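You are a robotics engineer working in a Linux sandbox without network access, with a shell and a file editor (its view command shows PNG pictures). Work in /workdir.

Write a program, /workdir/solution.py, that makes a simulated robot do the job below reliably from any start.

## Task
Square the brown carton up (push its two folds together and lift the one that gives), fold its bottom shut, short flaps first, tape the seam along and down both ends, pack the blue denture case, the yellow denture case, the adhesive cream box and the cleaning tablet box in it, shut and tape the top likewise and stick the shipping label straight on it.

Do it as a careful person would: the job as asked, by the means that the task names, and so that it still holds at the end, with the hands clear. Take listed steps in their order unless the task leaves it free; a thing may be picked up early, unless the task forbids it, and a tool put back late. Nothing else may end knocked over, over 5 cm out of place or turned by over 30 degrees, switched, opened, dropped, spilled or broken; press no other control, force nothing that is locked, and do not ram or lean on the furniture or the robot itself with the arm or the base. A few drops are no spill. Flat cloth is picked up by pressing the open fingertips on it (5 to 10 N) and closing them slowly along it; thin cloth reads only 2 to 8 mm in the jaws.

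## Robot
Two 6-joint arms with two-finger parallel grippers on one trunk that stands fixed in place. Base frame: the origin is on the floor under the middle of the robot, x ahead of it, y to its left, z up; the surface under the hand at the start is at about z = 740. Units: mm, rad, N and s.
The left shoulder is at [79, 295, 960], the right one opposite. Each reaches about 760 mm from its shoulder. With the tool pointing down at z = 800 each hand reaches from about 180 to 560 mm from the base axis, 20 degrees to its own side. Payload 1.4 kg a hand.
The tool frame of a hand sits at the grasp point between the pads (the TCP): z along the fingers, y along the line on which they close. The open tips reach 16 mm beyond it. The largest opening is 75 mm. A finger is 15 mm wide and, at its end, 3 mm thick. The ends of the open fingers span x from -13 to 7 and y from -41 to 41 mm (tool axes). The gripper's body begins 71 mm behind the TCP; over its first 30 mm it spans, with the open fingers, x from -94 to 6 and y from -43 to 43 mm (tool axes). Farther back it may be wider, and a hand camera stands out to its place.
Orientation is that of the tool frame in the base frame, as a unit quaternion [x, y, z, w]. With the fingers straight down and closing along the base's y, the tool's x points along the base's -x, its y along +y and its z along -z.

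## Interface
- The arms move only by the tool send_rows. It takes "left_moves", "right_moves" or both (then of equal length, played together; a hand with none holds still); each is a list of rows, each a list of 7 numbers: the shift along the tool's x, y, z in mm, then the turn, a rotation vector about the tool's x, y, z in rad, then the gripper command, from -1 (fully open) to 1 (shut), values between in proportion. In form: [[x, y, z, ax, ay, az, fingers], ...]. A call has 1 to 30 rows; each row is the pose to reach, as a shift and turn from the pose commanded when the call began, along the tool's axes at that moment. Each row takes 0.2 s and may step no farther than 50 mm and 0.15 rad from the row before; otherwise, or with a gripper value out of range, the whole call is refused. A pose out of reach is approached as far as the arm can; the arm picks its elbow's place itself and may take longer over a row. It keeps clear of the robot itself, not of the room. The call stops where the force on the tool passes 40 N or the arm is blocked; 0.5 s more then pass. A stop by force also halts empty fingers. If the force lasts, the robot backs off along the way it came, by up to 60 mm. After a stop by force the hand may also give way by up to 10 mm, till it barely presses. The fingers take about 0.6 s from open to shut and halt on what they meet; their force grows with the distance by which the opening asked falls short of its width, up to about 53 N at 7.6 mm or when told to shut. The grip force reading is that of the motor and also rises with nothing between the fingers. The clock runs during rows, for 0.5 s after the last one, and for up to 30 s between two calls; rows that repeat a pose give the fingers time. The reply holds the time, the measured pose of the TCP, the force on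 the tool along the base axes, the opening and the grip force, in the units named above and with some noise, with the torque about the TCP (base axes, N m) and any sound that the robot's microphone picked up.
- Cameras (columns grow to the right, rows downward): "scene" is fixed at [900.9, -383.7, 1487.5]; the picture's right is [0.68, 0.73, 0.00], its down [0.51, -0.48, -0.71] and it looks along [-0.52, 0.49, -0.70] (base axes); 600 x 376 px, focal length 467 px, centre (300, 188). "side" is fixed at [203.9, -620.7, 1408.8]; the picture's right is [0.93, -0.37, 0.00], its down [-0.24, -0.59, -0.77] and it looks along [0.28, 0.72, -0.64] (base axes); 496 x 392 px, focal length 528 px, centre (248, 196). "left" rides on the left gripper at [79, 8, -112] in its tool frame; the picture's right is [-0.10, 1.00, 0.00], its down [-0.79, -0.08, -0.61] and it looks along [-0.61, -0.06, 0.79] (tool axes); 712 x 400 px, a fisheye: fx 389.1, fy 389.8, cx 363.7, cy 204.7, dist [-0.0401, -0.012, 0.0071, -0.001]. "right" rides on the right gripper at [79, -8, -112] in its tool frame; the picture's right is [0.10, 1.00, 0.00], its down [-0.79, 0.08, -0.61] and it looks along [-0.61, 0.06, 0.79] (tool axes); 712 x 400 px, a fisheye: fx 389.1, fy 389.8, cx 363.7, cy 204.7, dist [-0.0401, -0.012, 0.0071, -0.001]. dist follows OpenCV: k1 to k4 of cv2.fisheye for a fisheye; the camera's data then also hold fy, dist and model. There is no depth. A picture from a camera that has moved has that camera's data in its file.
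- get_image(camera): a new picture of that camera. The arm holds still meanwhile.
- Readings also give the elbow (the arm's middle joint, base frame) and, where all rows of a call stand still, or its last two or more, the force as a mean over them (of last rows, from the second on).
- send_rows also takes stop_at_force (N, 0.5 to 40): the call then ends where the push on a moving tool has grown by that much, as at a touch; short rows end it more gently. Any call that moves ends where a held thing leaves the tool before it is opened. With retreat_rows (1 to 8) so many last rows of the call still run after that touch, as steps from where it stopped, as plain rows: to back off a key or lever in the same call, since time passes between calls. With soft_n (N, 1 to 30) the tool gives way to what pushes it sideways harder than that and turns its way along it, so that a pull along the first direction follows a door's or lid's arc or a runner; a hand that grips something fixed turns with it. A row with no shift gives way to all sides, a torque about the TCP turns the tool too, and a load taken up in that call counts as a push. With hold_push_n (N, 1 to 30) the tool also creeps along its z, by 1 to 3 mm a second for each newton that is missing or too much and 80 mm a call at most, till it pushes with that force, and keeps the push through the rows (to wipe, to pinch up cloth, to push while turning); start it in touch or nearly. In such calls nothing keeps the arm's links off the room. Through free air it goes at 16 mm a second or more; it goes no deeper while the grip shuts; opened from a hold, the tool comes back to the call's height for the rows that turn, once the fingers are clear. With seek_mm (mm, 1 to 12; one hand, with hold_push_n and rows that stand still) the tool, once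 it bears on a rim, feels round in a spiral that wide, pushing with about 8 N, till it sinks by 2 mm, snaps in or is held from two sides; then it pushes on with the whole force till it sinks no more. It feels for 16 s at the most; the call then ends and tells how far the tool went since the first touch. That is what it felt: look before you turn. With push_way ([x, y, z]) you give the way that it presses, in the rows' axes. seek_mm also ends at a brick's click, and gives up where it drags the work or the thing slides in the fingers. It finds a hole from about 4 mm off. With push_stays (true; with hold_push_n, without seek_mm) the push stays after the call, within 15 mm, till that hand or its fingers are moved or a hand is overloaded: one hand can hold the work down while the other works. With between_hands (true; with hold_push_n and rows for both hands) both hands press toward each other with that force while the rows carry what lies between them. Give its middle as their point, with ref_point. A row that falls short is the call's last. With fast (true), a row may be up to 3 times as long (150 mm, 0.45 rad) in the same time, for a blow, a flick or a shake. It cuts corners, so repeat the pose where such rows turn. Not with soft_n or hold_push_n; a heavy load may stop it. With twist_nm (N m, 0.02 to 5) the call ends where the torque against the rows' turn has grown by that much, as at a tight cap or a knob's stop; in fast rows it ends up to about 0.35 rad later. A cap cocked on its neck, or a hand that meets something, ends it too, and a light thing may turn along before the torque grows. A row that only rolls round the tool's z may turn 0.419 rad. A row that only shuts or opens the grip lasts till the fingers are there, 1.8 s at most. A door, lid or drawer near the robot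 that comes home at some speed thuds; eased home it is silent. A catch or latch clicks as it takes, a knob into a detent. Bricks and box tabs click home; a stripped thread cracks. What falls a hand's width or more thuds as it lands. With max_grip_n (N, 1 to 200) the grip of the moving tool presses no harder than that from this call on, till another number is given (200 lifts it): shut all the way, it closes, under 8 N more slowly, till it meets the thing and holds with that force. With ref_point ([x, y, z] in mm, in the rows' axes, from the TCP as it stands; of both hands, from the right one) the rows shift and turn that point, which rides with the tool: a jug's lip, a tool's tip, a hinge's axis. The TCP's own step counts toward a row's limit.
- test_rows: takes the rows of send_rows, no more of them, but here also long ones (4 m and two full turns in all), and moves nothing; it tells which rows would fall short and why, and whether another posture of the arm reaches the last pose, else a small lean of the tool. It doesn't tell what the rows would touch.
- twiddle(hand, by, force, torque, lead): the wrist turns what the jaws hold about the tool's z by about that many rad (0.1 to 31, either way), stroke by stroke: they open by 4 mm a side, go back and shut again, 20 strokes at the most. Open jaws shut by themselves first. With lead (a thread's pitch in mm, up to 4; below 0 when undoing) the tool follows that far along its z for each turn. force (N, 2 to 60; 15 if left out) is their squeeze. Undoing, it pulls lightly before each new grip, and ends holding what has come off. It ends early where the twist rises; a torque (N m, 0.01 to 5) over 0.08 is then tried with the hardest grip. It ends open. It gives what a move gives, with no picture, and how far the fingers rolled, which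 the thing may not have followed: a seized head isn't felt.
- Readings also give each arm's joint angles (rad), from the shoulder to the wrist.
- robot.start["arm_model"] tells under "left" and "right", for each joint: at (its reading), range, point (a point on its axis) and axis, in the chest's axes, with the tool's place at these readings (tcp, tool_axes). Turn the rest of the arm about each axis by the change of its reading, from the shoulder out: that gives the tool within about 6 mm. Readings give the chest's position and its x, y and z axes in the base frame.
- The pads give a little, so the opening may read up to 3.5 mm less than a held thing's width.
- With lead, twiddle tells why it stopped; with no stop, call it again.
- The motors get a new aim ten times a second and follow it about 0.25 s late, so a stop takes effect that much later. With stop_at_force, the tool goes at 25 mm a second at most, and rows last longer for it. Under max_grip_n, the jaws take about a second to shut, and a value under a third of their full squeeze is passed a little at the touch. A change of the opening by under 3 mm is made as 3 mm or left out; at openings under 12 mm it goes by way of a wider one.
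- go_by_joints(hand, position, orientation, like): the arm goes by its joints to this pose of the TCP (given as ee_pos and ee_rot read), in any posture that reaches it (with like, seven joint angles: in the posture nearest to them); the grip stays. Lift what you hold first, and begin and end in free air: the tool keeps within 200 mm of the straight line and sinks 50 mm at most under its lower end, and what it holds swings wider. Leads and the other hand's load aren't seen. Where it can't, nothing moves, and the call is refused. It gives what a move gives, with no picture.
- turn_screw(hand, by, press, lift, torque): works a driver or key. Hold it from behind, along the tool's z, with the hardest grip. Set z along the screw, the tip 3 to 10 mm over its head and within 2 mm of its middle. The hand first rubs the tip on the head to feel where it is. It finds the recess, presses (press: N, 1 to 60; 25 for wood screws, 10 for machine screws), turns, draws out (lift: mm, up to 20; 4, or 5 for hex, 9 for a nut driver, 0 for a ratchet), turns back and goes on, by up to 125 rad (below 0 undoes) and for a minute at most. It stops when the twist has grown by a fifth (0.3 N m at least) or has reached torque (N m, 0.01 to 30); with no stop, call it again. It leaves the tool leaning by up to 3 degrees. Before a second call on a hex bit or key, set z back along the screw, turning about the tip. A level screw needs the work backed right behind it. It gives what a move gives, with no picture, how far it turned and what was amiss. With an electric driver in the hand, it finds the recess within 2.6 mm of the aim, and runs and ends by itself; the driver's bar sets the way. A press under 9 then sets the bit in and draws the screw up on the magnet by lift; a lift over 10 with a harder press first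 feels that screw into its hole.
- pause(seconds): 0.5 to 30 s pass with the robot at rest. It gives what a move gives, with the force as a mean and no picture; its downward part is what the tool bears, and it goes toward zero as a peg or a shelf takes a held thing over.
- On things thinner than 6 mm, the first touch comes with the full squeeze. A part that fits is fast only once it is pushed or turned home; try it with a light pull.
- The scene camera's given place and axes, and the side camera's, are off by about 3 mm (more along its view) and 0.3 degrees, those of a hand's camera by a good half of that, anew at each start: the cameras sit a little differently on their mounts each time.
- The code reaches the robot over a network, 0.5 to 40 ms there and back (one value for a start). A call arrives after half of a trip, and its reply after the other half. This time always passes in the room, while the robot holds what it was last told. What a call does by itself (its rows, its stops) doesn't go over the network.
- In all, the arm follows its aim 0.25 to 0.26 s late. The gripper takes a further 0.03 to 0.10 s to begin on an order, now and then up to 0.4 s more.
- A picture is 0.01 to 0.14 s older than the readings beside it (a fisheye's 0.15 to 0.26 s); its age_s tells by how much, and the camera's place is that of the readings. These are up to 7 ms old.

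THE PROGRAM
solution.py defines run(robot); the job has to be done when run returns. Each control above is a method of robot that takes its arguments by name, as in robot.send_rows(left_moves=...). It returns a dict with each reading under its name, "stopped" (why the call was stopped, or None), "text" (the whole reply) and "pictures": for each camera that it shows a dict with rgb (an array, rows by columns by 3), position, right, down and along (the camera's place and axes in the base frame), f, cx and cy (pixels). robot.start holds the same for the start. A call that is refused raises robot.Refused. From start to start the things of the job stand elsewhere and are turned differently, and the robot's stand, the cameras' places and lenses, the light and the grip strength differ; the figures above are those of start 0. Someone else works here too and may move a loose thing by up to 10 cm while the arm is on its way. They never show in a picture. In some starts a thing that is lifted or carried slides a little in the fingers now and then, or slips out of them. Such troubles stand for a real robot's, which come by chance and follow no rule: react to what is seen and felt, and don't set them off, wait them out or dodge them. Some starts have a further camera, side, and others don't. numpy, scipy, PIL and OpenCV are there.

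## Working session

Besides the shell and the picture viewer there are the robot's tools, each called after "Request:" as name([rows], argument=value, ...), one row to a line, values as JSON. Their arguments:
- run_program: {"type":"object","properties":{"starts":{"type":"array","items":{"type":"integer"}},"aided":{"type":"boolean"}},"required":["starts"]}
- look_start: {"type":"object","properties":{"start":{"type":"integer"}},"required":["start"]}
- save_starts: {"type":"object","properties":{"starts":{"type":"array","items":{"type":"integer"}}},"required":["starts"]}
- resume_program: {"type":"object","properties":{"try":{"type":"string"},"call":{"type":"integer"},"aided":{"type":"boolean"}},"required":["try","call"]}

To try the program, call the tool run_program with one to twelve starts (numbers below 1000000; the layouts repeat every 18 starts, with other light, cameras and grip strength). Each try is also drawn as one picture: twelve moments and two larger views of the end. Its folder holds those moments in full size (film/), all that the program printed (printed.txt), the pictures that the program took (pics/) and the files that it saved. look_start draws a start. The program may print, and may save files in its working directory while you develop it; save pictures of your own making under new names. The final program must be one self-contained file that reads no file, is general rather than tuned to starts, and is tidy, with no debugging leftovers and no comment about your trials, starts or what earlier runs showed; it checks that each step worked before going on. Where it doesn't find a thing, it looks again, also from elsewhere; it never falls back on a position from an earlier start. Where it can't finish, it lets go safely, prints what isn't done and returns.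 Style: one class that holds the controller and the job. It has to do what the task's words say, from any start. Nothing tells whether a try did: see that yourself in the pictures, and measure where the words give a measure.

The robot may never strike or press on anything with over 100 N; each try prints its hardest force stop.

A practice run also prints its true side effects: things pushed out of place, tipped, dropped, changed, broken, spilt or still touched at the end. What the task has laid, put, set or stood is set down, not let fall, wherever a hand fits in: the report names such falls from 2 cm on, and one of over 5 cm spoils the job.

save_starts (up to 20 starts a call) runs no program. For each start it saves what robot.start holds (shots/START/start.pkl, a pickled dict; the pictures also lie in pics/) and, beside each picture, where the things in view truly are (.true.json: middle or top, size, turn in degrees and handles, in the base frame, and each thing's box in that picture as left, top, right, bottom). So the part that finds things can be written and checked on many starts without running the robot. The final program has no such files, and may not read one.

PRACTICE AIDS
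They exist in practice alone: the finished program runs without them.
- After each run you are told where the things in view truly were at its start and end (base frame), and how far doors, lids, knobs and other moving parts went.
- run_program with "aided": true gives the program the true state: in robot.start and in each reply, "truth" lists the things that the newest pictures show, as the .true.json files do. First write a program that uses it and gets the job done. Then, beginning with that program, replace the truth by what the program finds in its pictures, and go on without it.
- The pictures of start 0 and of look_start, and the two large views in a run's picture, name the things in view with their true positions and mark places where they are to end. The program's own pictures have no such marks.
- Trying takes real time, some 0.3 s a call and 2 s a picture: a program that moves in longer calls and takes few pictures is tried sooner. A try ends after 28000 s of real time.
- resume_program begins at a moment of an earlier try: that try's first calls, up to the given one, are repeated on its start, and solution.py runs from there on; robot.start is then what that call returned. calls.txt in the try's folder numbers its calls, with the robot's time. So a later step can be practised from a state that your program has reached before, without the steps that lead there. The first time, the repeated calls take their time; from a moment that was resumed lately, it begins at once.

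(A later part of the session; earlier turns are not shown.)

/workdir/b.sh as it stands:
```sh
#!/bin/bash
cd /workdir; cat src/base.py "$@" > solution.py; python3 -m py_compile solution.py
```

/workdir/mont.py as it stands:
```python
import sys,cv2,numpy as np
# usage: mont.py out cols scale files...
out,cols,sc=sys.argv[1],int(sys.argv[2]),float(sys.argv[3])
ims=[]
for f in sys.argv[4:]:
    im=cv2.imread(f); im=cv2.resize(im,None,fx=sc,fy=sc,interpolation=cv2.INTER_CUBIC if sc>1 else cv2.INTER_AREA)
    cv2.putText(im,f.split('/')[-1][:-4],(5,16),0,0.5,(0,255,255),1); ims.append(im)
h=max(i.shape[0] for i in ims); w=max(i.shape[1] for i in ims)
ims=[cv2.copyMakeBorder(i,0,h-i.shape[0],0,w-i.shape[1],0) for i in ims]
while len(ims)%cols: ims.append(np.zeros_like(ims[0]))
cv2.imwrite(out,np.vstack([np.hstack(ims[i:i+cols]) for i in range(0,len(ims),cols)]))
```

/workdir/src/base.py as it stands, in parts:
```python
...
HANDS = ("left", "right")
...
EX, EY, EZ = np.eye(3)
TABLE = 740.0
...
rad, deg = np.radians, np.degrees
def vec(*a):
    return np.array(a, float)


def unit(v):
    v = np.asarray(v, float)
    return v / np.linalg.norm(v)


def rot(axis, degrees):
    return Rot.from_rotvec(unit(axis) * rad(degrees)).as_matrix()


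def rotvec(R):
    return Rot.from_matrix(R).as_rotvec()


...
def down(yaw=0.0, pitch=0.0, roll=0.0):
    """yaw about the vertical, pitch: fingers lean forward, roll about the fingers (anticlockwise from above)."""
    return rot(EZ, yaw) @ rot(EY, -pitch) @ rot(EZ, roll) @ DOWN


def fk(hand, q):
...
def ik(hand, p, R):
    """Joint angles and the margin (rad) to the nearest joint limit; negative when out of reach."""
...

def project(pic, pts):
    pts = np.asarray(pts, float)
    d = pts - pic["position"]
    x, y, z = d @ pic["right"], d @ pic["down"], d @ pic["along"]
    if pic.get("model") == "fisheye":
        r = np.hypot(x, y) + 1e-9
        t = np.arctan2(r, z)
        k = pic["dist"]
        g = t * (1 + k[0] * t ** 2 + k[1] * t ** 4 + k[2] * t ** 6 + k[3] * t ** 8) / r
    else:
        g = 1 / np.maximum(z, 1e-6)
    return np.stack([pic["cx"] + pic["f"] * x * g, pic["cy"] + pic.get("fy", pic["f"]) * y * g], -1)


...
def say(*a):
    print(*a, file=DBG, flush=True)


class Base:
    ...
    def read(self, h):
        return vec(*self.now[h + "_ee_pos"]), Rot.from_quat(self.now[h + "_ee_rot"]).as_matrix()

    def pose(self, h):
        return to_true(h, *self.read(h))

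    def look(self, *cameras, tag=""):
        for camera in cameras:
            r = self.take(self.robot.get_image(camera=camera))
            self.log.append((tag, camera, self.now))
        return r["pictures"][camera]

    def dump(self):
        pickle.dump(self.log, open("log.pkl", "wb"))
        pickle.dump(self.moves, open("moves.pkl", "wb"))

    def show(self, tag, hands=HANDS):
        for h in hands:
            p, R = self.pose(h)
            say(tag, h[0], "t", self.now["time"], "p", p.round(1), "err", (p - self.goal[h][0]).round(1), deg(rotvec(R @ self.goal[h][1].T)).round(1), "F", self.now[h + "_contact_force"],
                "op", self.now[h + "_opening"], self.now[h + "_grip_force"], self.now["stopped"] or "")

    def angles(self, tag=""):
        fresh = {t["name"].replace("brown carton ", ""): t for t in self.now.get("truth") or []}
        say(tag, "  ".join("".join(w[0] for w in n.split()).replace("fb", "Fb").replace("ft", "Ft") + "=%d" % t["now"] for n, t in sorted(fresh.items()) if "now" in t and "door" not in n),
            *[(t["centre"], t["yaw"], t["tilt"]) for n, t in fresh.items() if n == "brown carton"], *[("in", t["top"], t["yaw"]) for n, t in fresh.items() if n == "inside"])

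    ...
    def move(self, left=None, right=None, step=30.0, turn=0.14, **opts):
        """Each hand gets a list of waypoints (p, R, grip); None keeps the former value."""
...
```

View /workdir/v/a.png

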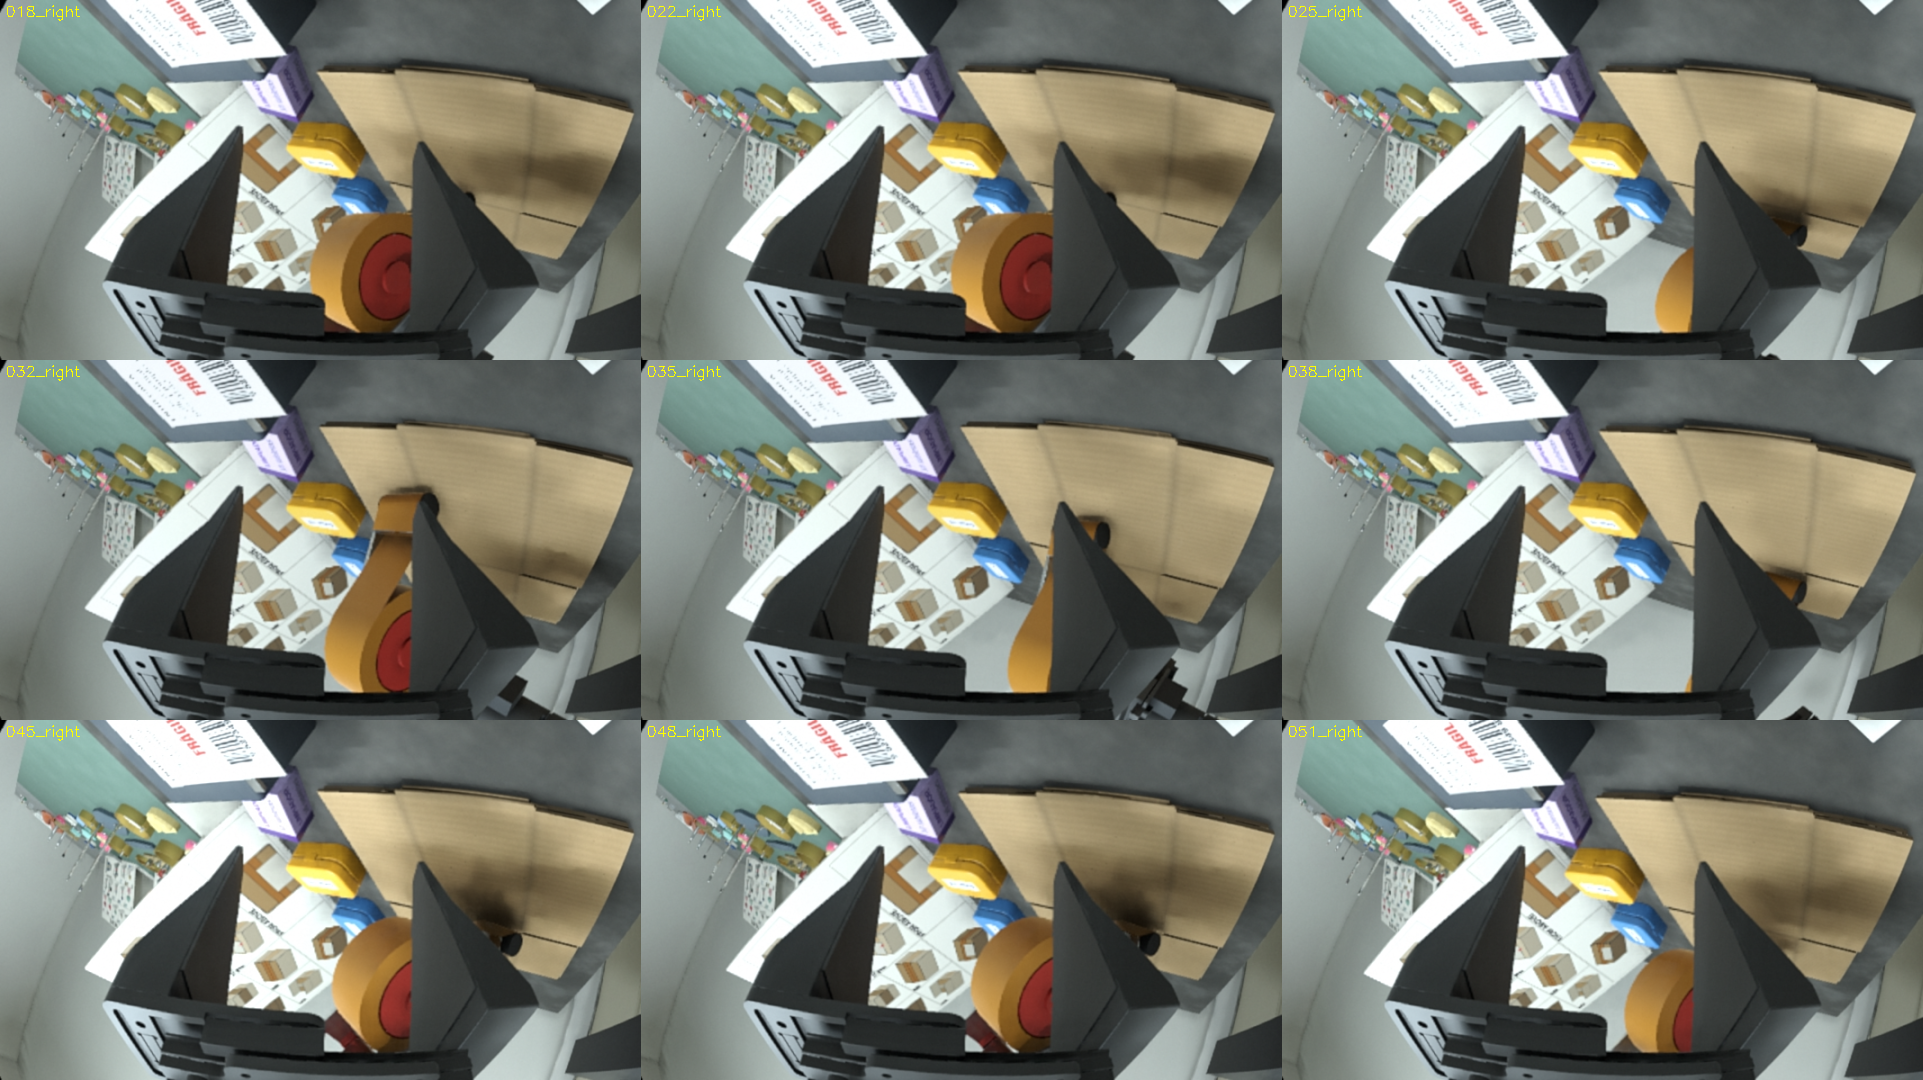

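```bash
cd /workdir && cat > t_kp.py <<'EOF'
import sys; sys.path.insert(0,'src')
from base import *
def jac(h,q):
    p,R,_=fk(h,q); J=np.zeros((6,6))
    for i in range(6):
        d=np.zeros(6); d[i]=1e-5; p1,R1,_=fk(h,q+d); J[:3,i]=(p1-p)/1e-5/1000; J[3:,i]=rotvec(R1@R.T)/1e-5
    return J
import matplotlib
EOF
sed -i '$d' t_kp.py; cat >> t_kp.py <<'EOF'
X=[];Y=[]
for run in ('006_start5','008_start5','009_start5'):
  for before,cmd,args,opts,now in pickle.load(open(f'runs/{run}/moves.pkl','rb')):
    if 'out of reach' in now['text'] or now['stopped']: continue
    for h in HANDS:
        if h+'_moves' not in args: continue
        q=np.delete(vec(*now[h+'_joint angles']),2); qc=ik(h,*cmd[h])[0]
        tau=jac(h,q).T@np.r_[now[h+'_contact_force'],now[h+'_torque']]
        X.append(q-qc); Y.append(tau)
X=np.array(X);Y=np.array(Y)
for j in range(6):
    A=np.c_[X[:,j],np.ones(len(X))]; k=np.linalg.lstsq(A,Y[:,j],rcond=None)[0]
    print(j+1,'kp',k.round(2),'res',np.std(A@k-Y[:,j]).round(3),'range deg',deg([X[:,j].min(),X[:,j].max()]).round(1),'tau',Y[:,j].min().round(2),Y[:,j].max().round(2))
print(np.c_[deg(X[-34:]),Y[-34:]].round(2))
EOF
python3 t_kp.py; cut -c1-200 runs/009_start5/dbg.txt | grep -v "^ .*=" | sed -n 6,22p
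```

```text
1 kp [39.03 -0.05] res 0.776 range deg [-2.6  2.1] tau -3.28 1.52
2 kp [ 8.85 -0.6 ] res 1.584 range deg [-2.9  6.7] tau -4.14 2.41
3 kp [45.62 -0.2 ] res 1.085 range deg [-2.9  3.4] tau -3.19 3.53
4 kp [9.46 0.06] res 0.57 range deg [-14.1   6. ] tau -2.65 1.91
5 kp [4.08 0.07] res 0.38 range deg [-6.9  6.6] tau -0.99 1.25
6 kp [ 4.56 -0.06] res 0.161 range deg [-3.1 14.4] tau -0.55 1.17
[[  0.17  -0.82  -0.32   0.46   0.08   0.38   0.48  -0.44  -0.16   0.02  -0.18   0.1 ]
 [  0.08   0.61  -0.44  -0.27   0.29   0.18   0.29  -0.55  -1.65  -0.96  -0.16   0.03]
 [  0.05  -0.57  -0.04   0.18   0.34  -0.02   0.17  -0.38  -0.02   0.18  -0.07   0.04]
 [  0.01  -0.68   0.12   0.09   0.43   0.13   0.09  -0.14   0.03   0.12   0.    -0.04]
 [ -0.02  -0.82   0.83   0.27   0.42   0.1    0.51   0.09   0.85   0.57  -0.22   0.05]
 [ -0.13  -0.53   0.55   0.27   0.54   0.1   -0.4    0.08   0.92   0.63   0.14   0.04]
 [ -0.25   1.6    1.64   2.02   0.02   0.27   0.02   1.84   1.63   0.41  -0.06   0.07]
 [ -0.05   1.37   2.18   1.51   0.91   0.82  -0.22   1.85   2.13   0.54   0.26   0.02]
 [ -0.05   0.72  -0.18   5.57  -3.3    0.9    0.33   0.85   0.8    0.41  -0.3   -0.21]
 [  0.07   0.44   0.01   3.77  -3.02  -0.13   0.6    0.28  -0.     0.18  -0.21  -0.3 ]
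 [  0.46  -0.14  -1.32  -5.57   2.21   1.29   0.76  -1.02  -1.21  -0.52  -0.04   0.09]
 [  0.71   1.41  -1.74  -7.12   3.05   2.76   0.85  -0.64  -1.14  -0.56  -0.28   0.3 ]
 [  1.26   2.6   -1.79  -7.98   3.98   4.01   0.63  -0.43  -1.04  -0.52  -0.38   0.38]
 [  2.07   3.09   1.25  -0.56   2.53   2.21   0.42   1.34   1.48   0.57  -0.85  -0.07]
 [  0.08   0.61  -0.44  -0.27   0.29   0.18   0.29  -0.55  -1.65  -0.96  -0.16   0.03]
 [ -0.01  -0.34  -0.16   0.18   0.34  -0.02   0.2   -0.31   0.17   0.28  -0.09   0.04]
 [  0.05  -0.49  -0.13   0.09   0.46   0.21   0.05  -0.12   0.13   0.17   0.04  -0.05]
 [ -0.01  -0.71   0.71   0.28   0.46   0.1    0.58   0.33   1.19   0.73  -0.27   0.08]
 [ -0.01  -0.6    0.6    0.28   0.63   0.1    0.04   0.43   1.46   0.79   0.02   0.05]
 [ -0.13   1.69   1.52   2.17  -0.06   0.33  -0.11   2.13   1.91   0.47   0.03   0.  ]
 [ -0.51  -0.7   -0.07   0.47  -0.11   0.2   -0.05  -0.44   0.02   0.12   0.1    0.11]
 [ -0.16   1.77   1.43   2.03   1.02   0.76  -0.1    2.41   3.28   1.13   0.16   0.12]
 [ -0.14   0.24   0.56   3.2   -4.24   0.48  -1.75   1.03   2.13   0.76  -0.22   0.22]
 [  0.03  -0.52  -0.59   3.11  -1.32   0.08  -0.55  -0.76  -0.09   0.24   0.34  -0.13]
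 [  0.03  -2.3   -1.34   2.43   3.67  -1.41   0.3   -2.6   -1.69   0.08   0.94  -0.51]
 [ -1.35   3.63   3.42  -6.51  -5.3    0.66   1.52   0.26  -1.02  -0.42  -0.52  -0.17]
 [ -1.8    5.15   2.77   0.17  -6.94   2.92   1.18   0.77  -0.11   0.16  -0.54  -0.37]
 [ -1.11   3.56  -0.04  -6.55  -4.82   7.11  -0.45  -2.27  -1.93  -1.07   0.45   0.25]
 [ -0.43   3.37  -1.32  -9.66  -3.61   9.74  -0.09  -3.41  -2.6   -1.76   0.46   0.6 ]
 [  0.15   2.55  -2.11 -12.    -2.52  12.61  -0.42  -4.14  -2.51  -2.26   0.73   0.97]
 [  1.     4.42  -2.86 -12.56  -3.71  14.37   0.64  -3.21  -3.19  -2.23  -0.22   1.17]
 [  0.66   5.36  -2.65 -14.12  -4.66  14.25   0.36  -3.97  -2.97  -2.65   0.2    1.1 ]
 [ -2.61   6.69   3.32  -6.3   -6.87   5.2    0.09   0.65   0.7    0.18  -0.5    0.33]
 [  0.13   3.48  -1.5    0.3   -1.04   2.28   0.8    2.     0.56  -0.24  -0.99  -0.12]]
over 90 l t 18.8 p [ 441.3   98.4 1012.1] err [ -2.5   1.7 -18.9] [ 0.2  5.4 -1. ] F [-1.8, 5.8, -3.5] op 21.9 50.0 
10 l t 20.9 p [442.5  96.7 970.6] err [-1.3 -0.1 -0.4] [ 0.7  2.2 -0.5] F [-0.4, 1.7, 2.6] op 21.9 49.3 
-20 l t 22.2 p [443.8  98.1 969.8] err [ 0.   1.3 28.8] [ 2.3 -2.8  0.9] F [-0.2, -0.7, 8.4] op 21.9 49.5 
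TEXT left hand out of reach, approached as far as the arm can: row 3 (row 3: the arm would meet the other arm; short by 8.0 mm and 0.0 rad)
STOPPED None
-50 l t 23.3 p [444.6  98.6 968.5] err [0. 0. 0.] [0. 0. 0.] F [-0.9, 0.4, 11.3] op 21.9 49.9 
{'name': 'red tape gun', 'centre': [451.0, 83.0, 905.0], 'size': [307.0, 125.0, 58.0], 'yaw': 73.0, 'tilt': 91, 'foot_top_z': [749.0, 1061.0], 'handles': [[441.0, 95.0, 999.0]]}
TEXT left hand out of reach, approached as far as the arm can: row 1 (row 1: the arm would meet the other arm; short by 7.0 mm and 0.017 rad)
STOPPED None
30 l t 24.1 p [444.6  98.6 968.5] err [0. 0. 0.] [0. 0. 0.] F [-0.9, 0.1, 10.8] op 21.9 50.0 
TEXT left hand out of reach, approached as far as the arm can: row 1 (row 1: the arm would meet the other arm; short by 7.0 mm and 0.017 rad)
STOPPED None
60 l t 24.8 p [444.6  98.6 968.5] err [0. 0. 0.] [0. 0. 0.] F [0.0, -1.0, 11.4] op 21.9 49.9 
lift l t 27.6 p [413.1 159.8 968.9] err [  4.3   2.4 -42.1] [-3.2  3.6 -0.6] F [1.3, -5.2, -0.7] op 21.9 50.4 
over 60 l t 29.3 p [395.3 188.9 966.2] err [  2.9   3.1 -54.4] [ 0.2  8.1 -2.1] F [0.6, -4.0, -1.6] op 21.9 50.2 
10 l t 31.4 p [401.6 180.6 943.4] err [  9.2  -5.2 -17.2] [-10.7  -1.8  -0.4] F [1.1, 1.1, 6.4] op 21.9 49.6 
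-20 l t 32.8 p [403.4 174.5 925.6] err [ 11.  -11.3  -5. ] [-16.   -6.3   0.5] F [0.1, 0.5, 8.6] op 21.9 49.9 
```

```bash
cd /workdir
cut -c1-190 runs/006_start5/dbg.txt | head -60
```

```text
15 l t 5.1 p [380.1 298.6 772.5] err [3.  1.8 3.5] [ 0.4 -0.8 -0.2] F [-0.8, 0.5, 2.7] op 0.0 35.0 
15 r t 5.1 p [404.7 -71.7 775.1] err [3.1 2.2 6.5] [ 0.5 -0.6  0.6] F [0.1, 0.3, 2.8] op 0.0 34.9 
5 l t 5.8 p [379.4 298.3 761.7] err [2.3 1.5 2.7] [ 0.3 -0.7 -0.2] F [1.1, 0.6, 2.2] op 0.0 34.8 
5 r t 5.8 p [404.8 -71.7 765. ] err [3.2 2.2 6.4] [ 0.5 -0.6  0.5] F [0.1, 0.3, 2.1] op 0.0 34.8 
-5 l t 6.5 p [379.5 298.3 754.7] err [2.4 1.5 5.7] [ 0.3 -0.7 -0.1] F [-1.9, 2.3, 6.0] op 0.0 35.3 
-5 r t 6.5 p [405.5 -71.1 759.2] err [ 3.9  2.8 10.6] [ 0.7 -0.7  0.5] F [-1.2, -2.4, 9.3] op 0.0 35.3 
165 l t 7.9 p [380.1 296.3 755.2] err [ 1.9 14.4  4.2] [ 1.9 -0.   1.2] F [-1.3, 7.2, 7.1] op 0.0 35.2 
165 r t 7.9 p [405.3 -69.1 759.4] err [  4.8 -10.2   8.8] [-0.5 -0.7 -0.4] F [-4.0, -8.7, 11.4] op 0.0 35.1 
 bw=178  Fbf=0  Ftf=0  lbf=0  ltf=0  lw=2  rbf=0  rw=2 ([390.0, 181.0, 742.0], -86.0, 0) ('in', [348.0, 178.0, 813.0], -86.0)
155 l t 8.8 p [380.6 294.2 755.1] err [ 1.6 22.3  4.1] [3.5 0.2 1.9] F [-1.9, 10.7, 10.5] op 0.0 34.4 
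155 r t 8.8 p [405.1 -67.5 759.6] err [  5.4 -18.5   9. ] [-2.2 -0.7 -1. ] F [-4.4, -10.0, 14.5] op 0.0 35.3 
 bw=178  Fbf=0  Ftf=0  lbf=0  ltf=0  lw=2  rbf=0  rw=2 ([390.0, 181.0, 742.0], -86.0, 0) ('in', [348.0, 178.0, 813.0], -86.0)
5 l t 9.8 p [380.4 294.2 755.2] err [ 1.4 22.3  4.2] [3.5 0.2 1.9] F [-1.5, 9.8, 12.6] op 0.0 35.4 
5 r t 9.8 p [397.9 -56.8 761.4] err [-2.  -6.3 -3.7] [-1.7 -0.3  0.3] F [-1.4, -0.9, -0.3] op 0.0 35.1 
 bbf=0  bw=178  Fbf=0  lbf=0  ltf=0  lw=2  rbf=0  rw=2 ([390.0, 184.0, 742.0], -86.0, 0) ('in', [348.0, 182.0, 814.0], -86.0)
10 l t 10.7 p [380.4 294.2 755.2] err [ 1.4 22.3  4.2] [3.5 0.2 1.9] F [-2.2, 10.3, 12.3] op 0.0 35.1 
10 r t 10.7 p [395.5 -56.7 765.2] err [ -4.3  -7.7 -11.3] [-1.6  0.9 -0.1] F [-1.8, -0.2, -2.0] op 0.0 35.1 
 bbf=0  bw=178  Fbf=0  lbf=0  ltf=0  lw=2  rbf=0  rw=2 ([390.0, 185.0, 742.0], -87.0, 0) ('in', [348.0, 183.0, 814.0], -87.0)
20 l t 11.8 p [380.4 294.2 755.2] err [ 1.4 22.3  4.2] [3.5 0.2 1.9] F [-3.1, 10.0, 11.0] op 0.0 34.7 
20 r t 11.8 p [392.7 -54.7 784.8] err [ -6.6 -11.7 -14. ] [-2.3  1.4 -0.1] F [0.2, -2.0, -3.0] op 0.0 35.3 
 bbf=0  bw=178  Fbf=0  lbf=0  ltf=0  lw=2  rbf=0  rw=2 ([389.0, 185.0, 746.0], -87.0, 3) ('in', [347.0, 187.0, 818.0], -87.0)
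30 l t 12.9 p [380.4 294.2 755.2] err [ 1.5 22.3  4.2] [3.6 0.2 2. ] F [-1.9, 10.3, 11.1] op 0.0 34.4 
30 r t 12.9 p [392.6 -51.8 804.2] err [ -6.  -18.5 -15.4] [-3.8  1.5 -0.6] F [-0.2, -3.5, -2.2] op 0.0 35.0 
 bbf=0  bw=178  Fbf=0  lbf=0  ltf=0  lw=2  rbf=0  rw=2 ([389.0, 186.0, 752.0], -87.0, 6) ('in', [346.0, 192.0, 823.0], -87.0)
45 l t 14.4 p [380.4 294.2 755.2] err [ 1.5 22.3  4.2] [3.6 0.2 2. ] F [-0.9, 10.2, 11.1] op 0.0 34.8 
45 r t 14.4 p [391.5 -46.  824.5] err [ -5.6 -33.6 -22.5] [-7.   2.  -1.7] F [-3.6, -7.8, -2.6] op 0.0 34.9 
 bbf=0  bw=178  Fbf=0  lbf=0  ltf=0  lw=2  rbf=0  rw=2 ([388.0, 187.0, 758.0], -88.0, 10) ('in', [346.0, 197.0, 828.0], -88.0)
60 l t 16.0 p [380.4 294.3 755.1] err [ 1.5 22.4  4.1] [3.6 0.2 2. ] F [-2.5, 10.2, 9.0] op 0.0 34.7 
60 r t 16.0 p [393.7 -38.8 843.1] err [ -1.3 -53.7 -24.8] [-11.    1.8  -2.9] F [-0.7, -10.0, 0.6] op 0.0 35.3 
 bbf=0  bw=178  Fbf=0  lbf=0  ltf=0  lw=2  rbf=0  rw=2 ([389.0, 188.0, 763.0], -87.0, 13) ('in', [346.0, 202.0, 833.0], -87.0)
90 l t 18.3 p [380.4 294.2 755.1] err [ 1.5 22.3  4.1] [3.6 0.2 2. ] F [-2.3, 9.3, 11.3] op 0.0 35.3 
90 r t 18.3 p [400.   68.4 903.2] err [  9.8 -12.3  17.6] [-1.7 -2.8 -1.5] F [-3.2, -5.6, 5.1] op 0.0 35.1 
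 bbf=0  bw=96  Fbf=0  lbf=0  ltf=0  lw=83  rbf=0  rw=83 ([395.0, 184.0, 743.0], -84.0, 1) ('in', [353.0, 178.0, 815.0], -84.0)
120 l t 20.6 p [380.4 294.5 755.2] err [ 1.5 22.6  4.2] [2.6 1.4 5.5] F [-1.2, 10.8, 6.9] op 0.0 35.0 
120 r t 20.6 p [400.2 115.3 880.2] err [ 14.7 -31.2  12.3] [-4.8 -2.6 -2.4] F [-2.8, -11.1, 5.9] op 0.0 35.7 
 bbf=0  btf=0  bw=45  lbf=0  ltf=3  lw=135  rbf=0  rw=135 ([403.0, 125.0, 755.0], -84.0, 8) ('in', [362.0, 110.0, 826.0], -84.0)
100 r t 22.0 p [393.7 105.1 886.3] err [5.1 1.6 2.7] [-0.1 -1.4 -1. ] F [4.2, 3.7, 1.3] op 0.0 35.3 
 bbf=0  btf=0  bw=50  lbf=0  ltf=2  lw=129  rbf=0  rw=129 ([396.0, 126.0, 753.0], -86.0, 6) ('in', [353.0, 116.0, 823.0], -86.0)
80 r t 23.3 p [393.9  63.3 884.1] err [2.  5.5 0.5] [ 1.  -0.6 -0.4] F [4.4, 4.0, 0.3] op 0.0 35.0 
 bbf=0  btf=0  bw=70  lbf=0  ltf=1  lw=109  rbf=0  rw=109 ([395.0, 127.0, 742.0], -86.0, 0) ('in', [353.0, 124.0, 813.0], -86.0)
60 r t 24.6 p [392.7  15.1 862.9] err [-2.4  0.2 -5. ] [-0.7  0.6 -0.4] F [3.7, 3.1, 0.5] op 0.0 35.0 
 bbf=0  btf=0  bw=93  lbf=0  ltf=1  lw=86  rbf=0  rw=86 ([395.0, 127.0, 742.0], -86.0, 0) ('in', [353.0, 124.0, 813.0], -86.0)
40 r t 25.9 p [396.1 -19.1 834.5] err [-1.6  1.  -4. ] [-0.3  0.5 -0.2] F [2.4, 2.5, 0.3] op 0.0 35.4 
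 bbf=0  btf=0  bw=100  lbf=0  ltf=1  lw=79  rbf=0  rw=79 ([395.0, 127.0, 742.0], -86.0, 0) ('in', [353.0, 124.0, 813.0], -86.0)
20 r t 27.2 p [401.  -40.6 805.3] err [1.7 2.5 6.5] [ 0.4 -0.6 -0.3] F [-1.1, 0.8, 1.4] op 0.0 35.0 
 bbf=0  bw=100  Fbf=1  lbf=0  ltf=1  lw=79  rbf=0  rw=79 ([395.0, 127.0, 742.0], -86.0, 0) ('in', [353.0, 124.0, 813.0], -86.0)
```

```bash
cd /workdir && cat > src/sq.py <<'EOF'

def flatframe(T):
    lw, bw = T["left wall"], T["back wall"]
    v = vec(*lw["centre"]) - vec(*bw["pivot"]); v[2] = 0; v = unit(v); u = np.cross(v, EZ)
    c = vec(*lw["pivot"]) - 25 * v; c[2] = TABLE
    return c, u, v


def gcmd(opening):
    return 2 * (75 - opening) / 75 - 1


def square(b, top=146):
    c, u, v = flatframe(b.truth)
    yaw = deg(np.arctan2(u[1], u[0]))
    RL = rot(u, -25) @ down(yaw, 15)
    RR = rot(u, 20) @ down(yaw, 25)
    L = lambda y, z: (c + v * y + EZ * z - RL @ vec(0, 0, 16), RL)
    Rt = lambda y, z: (c + v * y + EZ * z - RR @ vec(0, -20, 16), RR)
    arc = lambda a, s, dz=0: Rt(-25 - s - 140 * np.cos(rad(a)) - 14 * np.clip(-np.cos(rad(a)), 0, 1) / max(np.sin(rad(a)), 0.5) * (a > 90), 140 * np.sin(rad(a)) - 7 + dz)
    b.move(left=L(185, 100) + (1,), right=Rt(-185, 100) + (gcmd(40),))
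    b.move(left=L(180, -3), right=Rt(-180, -5), step=15); b.show("down")
    b.move(left=L(155, -3), right=Rt(-150, -3), step=5); b.show("in"); b.angles()
    for y, z in ((-140, 10), (-130, 25), (-120, 40), (-110, 55), (-100, 80)):
        b.move(right=Rt(y, z), step=8); b.show((y, z), ["right"]); b.angles()
    b.look("side")
    b.move(right=arc(70, 0), step=10); b.show(70, ["right"]); b.angles()
    b.move(left=L(165 - 90, 0), right=arc(70, 90), step=15); b.show("shift"); b.angles()
    b.move(right=arc(85, 90, -8), step=10); b.show(85, ["right"]); b.angles()
    b.look("side")
    b.move(left=[L(165 - 60, 30), L(260, 200)], step=30); b.angles()
    for a in (100, 115, 130, top):
        b.move(right=arc(a, 90, -8), step=10); b.show(a, ["right"]); b.angles()
    b.look("side")
    for a in (130, 110, 90):
        b.move(right=arc(a, 90, 0), step=10); b.show(a, ["right"]); b.angles()
    b.move(right=Rt(-140, 200), step=15); b.angles()
    b.look("side")
EOF
cat > e8.py <<'EOF'

def run(robot):
    b = Base(robot)
    square(b)
    b.dump()
EOF
./b.sh src/sq.py e8.py
```

```text
(no output)
```

Request:
run_program(starts=[5], aided=true)

```text
start 5: the program ran to its end; ended at 32 s after 24 calls; force stops 1, the hardest at 40 N; side effects: none; picture: runs/010_start5/film.png
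truly, at the start (base frame, mm): blue denture case middle [568.0, 219.0, 758.0], turned -82.0 degrees; brown carton inside top [348.0, 178.0, 813.0], turned -86.0 degrees; yellow denture case middle [569.0, 84.0, 758.0], turned 11.0 degrees; adhesive cream box middle [366.0, -171.0, 752.0], turned 144.0 degrees; cleaning tablet box middle [573.0, -31.0, 757.0], turned -102.0 degrees; shipping label middle [530.0, -160.0, 815.0], turned -86.0 degrees; brown carton left bottom flap middle [308.0, 200.0, 748.0], turned to 0.0 degrees (shut 90.0, open 0.0); brown carton left wall middle [388.0, 206.0, 748.0], turned to 2.0 degrees (shut 90.0, open 0.0); brown carton front bottom flap middle [306.0, 175.0, 742.0], turned to 0.0 degrees (shut 90.0, open 0.0); brown carton left top flap middle [468.0, 211.0, 748.0], turned to 0.0 degrees (shut 90.0, open 0.0); brown carton front top flap middle [474.0, 187.0, 742.0], turned to 0.0 degrees (shut 90.0, open 0.0); brown carton back bottom flap middle [316.0, 35.0, 751.0], turned to 0.0 degrees (shut 90.0, open 0.0); brown carton back wall middle [400.0, 41.0, 751.0], turned to 178.0 degrees (shut 90.0, open 0.0); red tape gun middle [418.0, 395.0, 769.0], turned 9.0 degrees; brown carton right bottom flap middle [322.0, 10.0, 744.0], turned to -0.0 degrees (shut 90.0, open 0.0); brown carton right wall middle [402.0, 16.0, 744.0], turned to 2.0 degrees (shut 90.0, open 0.0)
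truly, at the end (base frame, mm): blue denture case middle [568.0, 219.0, 758.0], turned -82.0 degrees; brown carton inside top [348.0, 133.0, 813.0], turned -86.0 degrees; yellow denture case middle [569.0, 84.0, 758.0], turned 11.0 degrees; adhesive cream box middle [366.0, -171.0, 752.0], turned 144.0 degrees; cleaning tablet box middle [573.0, -31.0, 757.0], turned -102.0 degrees; shipping label middle [530.0, -160.0, 815.0], turned -86.0 degrees; brown carton back wall middle [399.0, -4.0, 751.0], turned to 178.0 degrees (shut 90.0, open 0.0); red tape gun middle [418.0, 395.0, 769.0], turned 9.0 degrees; brown carton back bottom flap middle [316.0, -10.0, 750.0], turned to 0.2 degrees (shut 90.0, open 0.0); brown carton back top flap middle [483.0, 1.0, 750.0], turned to 0.4 degrees (shut 90.0, open 0.0); brown carton left wall middle [388.0, 160.0, 748.0], turned to 2.0 degrees (shut 90.0, open 0.0); brown carton front bottom flap middle [306.0, 130.0, 742.0], turned to 0.0 degrees (shut 90.0, open 0.0); brown carton front top flap middle [474.0, 141.0, 742.0], turned to 0.2 degrees (shut 90.0, open 0.0); brown carton left bottom flap middle [309.0, 155.0, 748.0], turned to 0.2 degrees (shut 90.0, open 0.0); brown carton left top flap middle [468.0, 166.0, 748.0], turned to 0.2 degrees (shut 90.0, open 0.0); label feeder middle [556.0, -158.0, 777.0], turned -86.0 degrees
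truly, parts that move: brown carton left bottom flap turns from 90 (shut) to 0 (open) degrees: 0 at the start, 0 to 0.2 on the way, 0.2 at the end; brown carton left wall turns from 90 (shut) to 0 (open) degrees: 2 at the start, 2 to 2 on the way, 2 at the end; brown carton front bottom flap turns from 90 (shut) to 0 (open) degrees: 0 at the start, 0 to 0 on the way, 0 at the end; brown carton left top flap turns from 90 (shut) to 0 (open) degrees: 0 at the start, 0 to 0.2 on the way, 0.2 at the end; brown carton front top flap turns from 90 (shut) to 0 (open) degrees: 0 at the start, 0 to 0.3 on the way, 0.2 at the end; brown carton back bottom flap turns from 90 (shut) to 0 (open) degrees: 0 at the start, 0 to 0.2 on the way, 0.2 at the end; brown carton back wall turns from 90 (shut) to 0 (open) degrees: 178 at the start, 178 to 178 on the way, 178 at the end; brown carton right bottom flap turns from 90 (shut) to 0 (open) degrees: -0 at the start, -0 to 0.1 on the way, 0.1 at the end
```

```bash
cd /workdir && cut -c1-170 runs/010_start5/dbg.txt | head -24; python3 mont.py v/a.png 2 1.5 $(ls runs/010_start5/pics/*side.png | tail -4 | head -2)
```

```text
down l t 5.6 p [381.  299.3 755.1] err [3.9 2.5 4.1] [ 0.3 -0.8 -0.1] F [-0.5, 0.4, 2.9] op 0.0 35.0 
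down r t 5.6 p [403.3 -52.1 767.1] err [ 3.1  3.  11.6] [ 0.6 -0.7  0.6] F [-2.2, -2.5, 10.2] op 40.1 0.0 
in l t 7.5 p [382.3 294.3 755.6] err [ 3.3 22.4  4.6] [ 3.4 -0.3  1.7] F [-1.3, 10.2, 10.0] op 0.0 35.1 
in r t 7.5 p [403.5 -47.3 765.5] err [  5.5 -22.1   8. ] [-3.8 -1.1 -1.4] F [-5.8, -9.3, 12.4] op 40.5 1.8 
 bbf=0  btf=0  bw=178  lbf=0  ltf=0  lw=2  rbf=0  rtf=0  rw=2 ('in', [348.0, 178.0, 814.0], -86.0)
(-140, 10) r t 8.6 p [397.5 -32.2 768.8] err [  0.2 -16.9  -1.7] [-2.7 -0.3 -0.8] F [-3.1, -4.9, 2.5] op 40.3 1.4 
 bbf=0  btf=0  bw=178  lbf=0  ltf=0  lw=2  rbf=0  rtf=0  rw=2 ('in', [347.0, 183.0, 814.0], -87.0)
(-130, 25) r t 9.8 p [390.8 -31.  770. ] err [ -5.7 -25.7 -15.5] [-4.9  1.5 -0.9] F [-0.6, -5.4, -0.7] op 40.3 1.8 
 bbf=0  btf=0  bw=178  lbf=0  ltf=0  lw=2  rbf=0  rtf=0  rw=2 ('in', [345.0, 184.0, 814.0], -88.0)
(-120, 40) r t 10.9 p [388.4 -29.1 775.6] err [ -7.4 -33.8 -24.9] [-6.8  2.5 -1.5] F [1.6, -4.9, -3.0] op 40.5 1.5 
 bbf=0  btf=0  bw=178  lbf=0  ltf=0  lw=2  rbf=0  rtf=0  rw=2 ('in', [344.0, 186.0, 816.0], -88.0)
(-110, 55) r t 12.0 p [387.7 -27.2 787.5] err [ -7.4 -41.9 -28. ] [-8.5  2.6 -1.7] F [1.2, -7.1, -2.3] op 40.7 3.4 
 bbf=0  btf=0  bw=178  lbf=0  ltf=0  lw=2  rbf=0  rtf=0  rw=2 ('in', [343.0, 189.0, 819.0], -89.0)
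(-100, 80) r t 13.3 p [387.  -23.7 809.8] err [ -7.3 -48.4 -30.7] [-10.3   2.8  -1.9] F [0.8, -8.5, -1.3] op 40.7 3.6 
 bbf=0  btf=0  bw=178  lbf=0  ltf=0  lw=2  rbf=0  rtf=0  rw=2 ('in', [343.0, 194.0, 825.0], -89.0)
70 r t 15.0 p [389.6 -12.7 850.3] err [ -2.8 -64.4 -34.7] [-13.7   2.8  -2.8] F [-0.4, -10.7, 0.0] op 41.0 5.3 
 bbf=0  btf=0  bw=178  lbf=0  ltf=0  lw=2  rbf=0  rtf=0  rw=2 ('in', [343.0, 205.0, 836.0], -88.0)
TEXT stops so far: 1, the hardest at 40 N stopped in row 6 (left hand): the force on the tool passed its limit at 40 N (the readings are from after the stop); the command
STOPPED stopped in row 6 (left hand): the force on the tool passed its limit at 40 N (the readings are from after the stop); the commanded pose is now the measured one
shift l t 16.6 p [386.4 286.9 758.6] err [0. 0. 0.] [0. 0. 0.] F [-2.0, 0.7, 1.8] op 0.0 0.2 stopped in row 6 (left hand): the force on the tool passed its limit at 40 N 
shift r t 16.6 p [394.4 -21.1 873.8] err [0. 0. 0.] [0. 0. 0.] F [-4.9, -3.4, -0.8] op 40.1 0.0 stopped in row 6 (left hand): the force on the tool passed its limit at 40
 bbf=0  bw=178  Fbf=0  Ftf=0  lbf=0  ltf=0  lw=2  rbf=0  rw=2 ('in', [349.0, 166.0, 813.0], -88.0)
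TEXT stops so far: 1, the hardest at 40 N
85 r t 17.7 p [396.1  -5.7 883.4] err [-0.3 -3.2 -1.5] [-0.8  0.5 -0.3] F [1.0, 1.0, 1.2] op 40.1 0.0 
```

View /workdir/v/a.png

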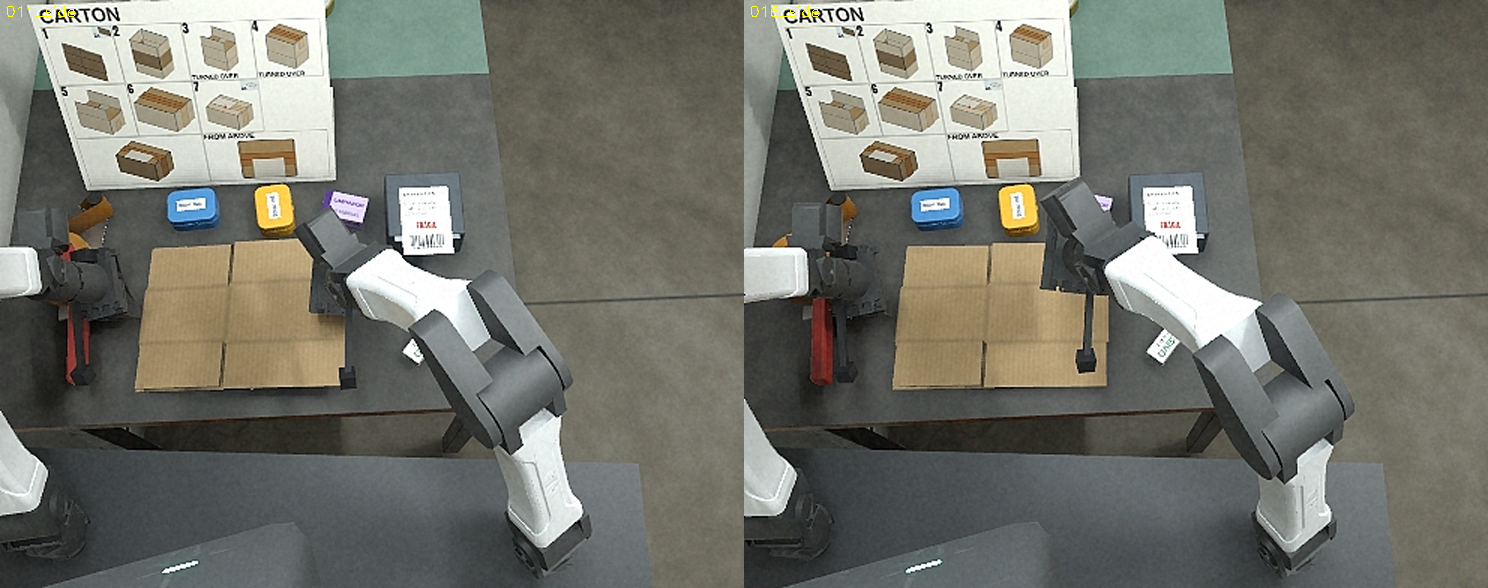

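```bash
cd /workdir && cat > t_kp.py <<'EOF'
import sys; sys.path.insert(0,'src')
from base import *
def jac(h,q):
    p,R,_=fk(h,q); J=np.zeros((6,6))
    for i in range(6):
        d=np.zeros(6); d[i]=1e-5; p1,R1,_=fk(h,q+d); J[:3,i]=(p1-p)/1e-5/1000; J[3:,i]=rotvec(R1@R.T)/1e-5
    return J
X=[];Y=[]
for run in sys.argv[1:]:
  for before,cmd,args,opts,now in pickle.load(open(f'runs/{run}/moves.pkl','rb')):
    if 'out of reach' in now['text'] or now['stopped']: break
    for h in HANDS:
        q=np.delete(vec(*now[h+'_joint angles']),2); qc=ik(h,*cmd[h])[0]
        q2=ik(h,vec(*now[h+'_ee_pos']),Rot.from_quat(now[h+'_ee_rot']).as_matrix())[0]
        tau=jac(h,q).T@np.r_[now[h+'_contact_force'],now[h+'_torque']]
        X.append(np.r_[q-qc,q-q2]); Y.append(tau)
X=np.array(X);Y=np.array(Y)
print('fk diff',deg(X[:,6:]).std(0),len(X))
for j in range(6):
    A=np.c_[X[:,j],np.ones(len(X))]; k=np.linalg.lstsq(A,Y[:,j],rcond=None)[0]
    print(j+1,'kp',k.round(2),'res',np.std(A@k-Y[:,j]).round(3),'range deg',deg([X[:,j].min(),X[:,j].max()]).round(1),'tau',Y[:,j].min().round(2),Y[:,j].max().round(2))
im=np.full((600,900,3),255,np.uint8)
for j in range(6):
    ox,oy=150+300*(j%3),150+300*(j//3); sx=140/abs(X[:,j]).max(); sy=140/abs(Y[:,j]).max()
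    cv2.line(im,(ox-145,oy),(ox+145,oy),(0,0,0)); cv2.line(im,(ox,oy-145),(ox,oy+145),(0,0,0))
    cv2.putText(im,'j%d %.1fdeg %.2fNm'%(j+1,deg(140/sx),140/sy),(ox-140,oy-130),0,.45,(0,0,0))
    for x,y in zip(X[:,j],Y[:,j]): cv2.circle(im,(int(ox+x*sx),int(oy-y*sy)),2,(255,0,0),-1)
cv2.imwrite('v/a.png',im)
EOF
python3 t_kp.py 006_start5 008_start5 009_start5 010_start5 007_start15
```

```text
fk diff [0.04 0.05 0.07 0.08 0.06 0.07] 120
1 kp [77.08  0.03] res 0.337 range deg [-2.7  0.4] tau -3.8 0.58
2 kp [67.18 -0.26] res 0.769 range deg [-2.9  1.8] tau -3.81 2.41
3 kp [83.89 -0.27] res 0.607 range deg [-1.3  2.2] tau -2.13 3.53
4 kp [14.01 -0.19] res 0.544 range deg [-1.5  8.1] tau -1.67 1.97
5 kp [12.11  0.05] res 0.188 range deg [-4.2  7.4] tau -0.3 1.36
6 kp [10.47  0.01] res 0.081 range deg [-3.4  2.2] tau -0.59 0.39
```

View /workdir/v/a.png

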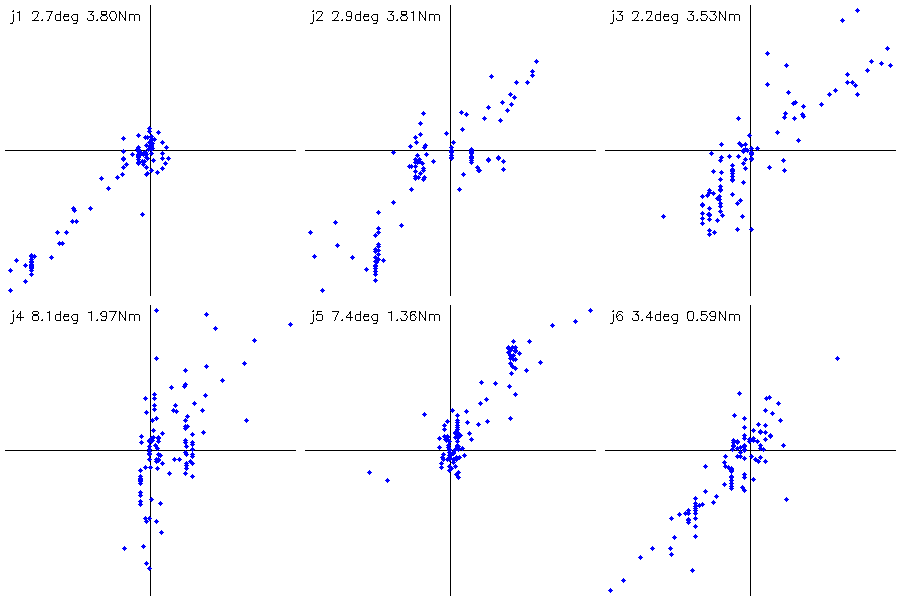

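```bash
cd /workdir && python3 - <<'EOF'
s=open('src/base.py').read()
s=s.replace('''def project(pic, pts):''','''KP = np.array([80, 80, 80, 10, 10, 10.0])
RUB = np.array([0.8, 1.0, 1.0, 0.15, 0.12, 0.08])


def jacobian(hand, q, at=None):
    """Motion (m, rad) of a point that rides with the tool, for each joint."""
    p, R, _ = fk(hand, q)
    r = np.zeros(3) if at is None else R.T @ (at - p)
    J = np.zeros((6, 6))
    for i in range(6):
        p1, R1, _ = fk(hand, q + np.eye(6)[i] * 1e-5)
        J[:3, i], J[3:, i] = (p1 + R1 @ r - p - R @ r) * 100, rotvec(R1 @ R.T) * 1e5
    return J


def bear(hand, p, R, *loads):
    """The pose to command so that the tool stands at p, R while it exerts the forces (force, point)."""
    q = ik(hand, p, R)[0]
    return fk(hand, q + sum(jacobian(hand, q, at)[:3].T @ F for F, at in loads) / KP)[:2]


def project(pic, pts):''')
s=s.replace('''    def show(self, tag, hands=HANDS):''','''    def felt(self, h, at=None, *loads):
        q = ik(h, *self.read(h))[0]
        tau = KP * (ik(h, *self.cmd[h])[0] - q) - sum(jacobian(h, q, a)[:3].T @ F for F, a in loads)
        return np.linalg.lstsq(jacobian(h, q, at)[:3].T / RUB[:, None], tau / RUB, rcond=None)[0]

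    def show(self, tag, hands=HANDS):''')
s=s.replace('''"F", self.now[h + "_contact_force"],
                "op", self.now[h + "_opening"], self.now[h + "_grip_force"], self.now["stopped"] or "")''','''"F", self.felt(h).round(1),
                "op", self.now[h + "_opening"], "STOP" if self.now["stopped"] else "")''')
s=s.replace('''say(tag, h[0], "t", self.now["time"], "p"''','''say(tag, h[0], "p"''')
open('src/base.py','w').write(s)
EOF
cat > src/sq.py <<'EOF'

def flatframe(T):
    lw, bw = T["left wall"], T["back wall"]
    v = vec(*lw["centre"]) - vec(*bw["pivot"]); v[2] = 0; v = unit(v); u = np.cross(v, EZ)
    c = vec(*lw["pivot"]) - 25 * v; c[2] = TABLE
    return c, u, v


def gcmd(opening):
    return 2 * (75 - opening) / 75 - 1


def square(b, top=146):
    c, u, v = flatframe(b.truth)
    yaw = deg(np.arctan2(u[1], u[0]))
    RL = rot(u, -25) @ down(yaw, 15)
    RR = rot(u, 20) @ down(yaw, 25)
    def L(y, z, fy=0, fz=0):
        t = c + v * y + EZ * z
        return bear("left", t - RL @ vec(0, 0, 16), RL, (v * fy + EZ * fz, t))
    def Rt(y, z, fy=0, fz=0):
        t = c + v * y + EZ * z
        return bear("right", t - RR @ vec(0, -20, 16), RR, (v * fy + EZ * fz, t))
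    arc = lambda a, s, fy=0, fz=0: Rt(-25 - s - 140 * np.cos(rad(a)) - 14 * np.clip(-np.cos(rad(a)), 0, 1) / max(np.sin(rad(a)), 0.5) * (a > 90), 140 * np.sin(rad(a)) - 3, fy, fz)
    b.move(left=L(185, 100) + (1,), right=Rt(-185, 100) + (gcmd(40),))
    b.move(left=L(180, 2, 0, -3), right=Rt(-180, 2, 0, -3), step=15); b.show("down")
    b.move(left=L(168, 2, -7, -3), right=Rt(-168, 2, 7, -3), step=5); b.show("in"); b.angles()
    b.move(left=L(168, 2, -7, -10), right=Rt(-163, 35, 7), step=8); b.show("lift"); b.angles()
    for f in (9, 11, 13, 15, 17, 20, 23):
        b.move(left=L(168, 2, -f * 0.8, -10), right=Rt(-163, 35, f), step=8); b.show(f); b.angles()
        if (b.pose("right")[0] - c) @ v > -120:
            break
    b.look("side")
    b.move(left=L(168, 2, 0, -3), right=arc(70, 0), step=10); b.show(70); b.angles()
    b.move(left=L(165 - 90, 8), right=arc(70, 90), step=15); b.show("shift"); b.angles()
    b.move(right=arc(85, 90, 1, -5), step=10); b.show(85, ["right"]); b.angles()
    b.look("side")
    b.move(left=[L(165 - 60, 30), L(260, 200)], step=30); b.angles()
    for a in (100, 115, 130, top):
        b.move(right=arc(a, 90, 1, -3), step=10); b.show(a, ["right"]); b.angles()
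    b.look("side")
    for a in (130, 110, 90):
        b.move(right=arc(a, 90, 0), step=10); b.show(a, ["right"]); b.angles()
    b.move(right=Rt(-140, 200), step=15); b.angles()
    b.look("side")
EOF
./b.sh src/sq.py e8.py
```

```text
(no output)
```

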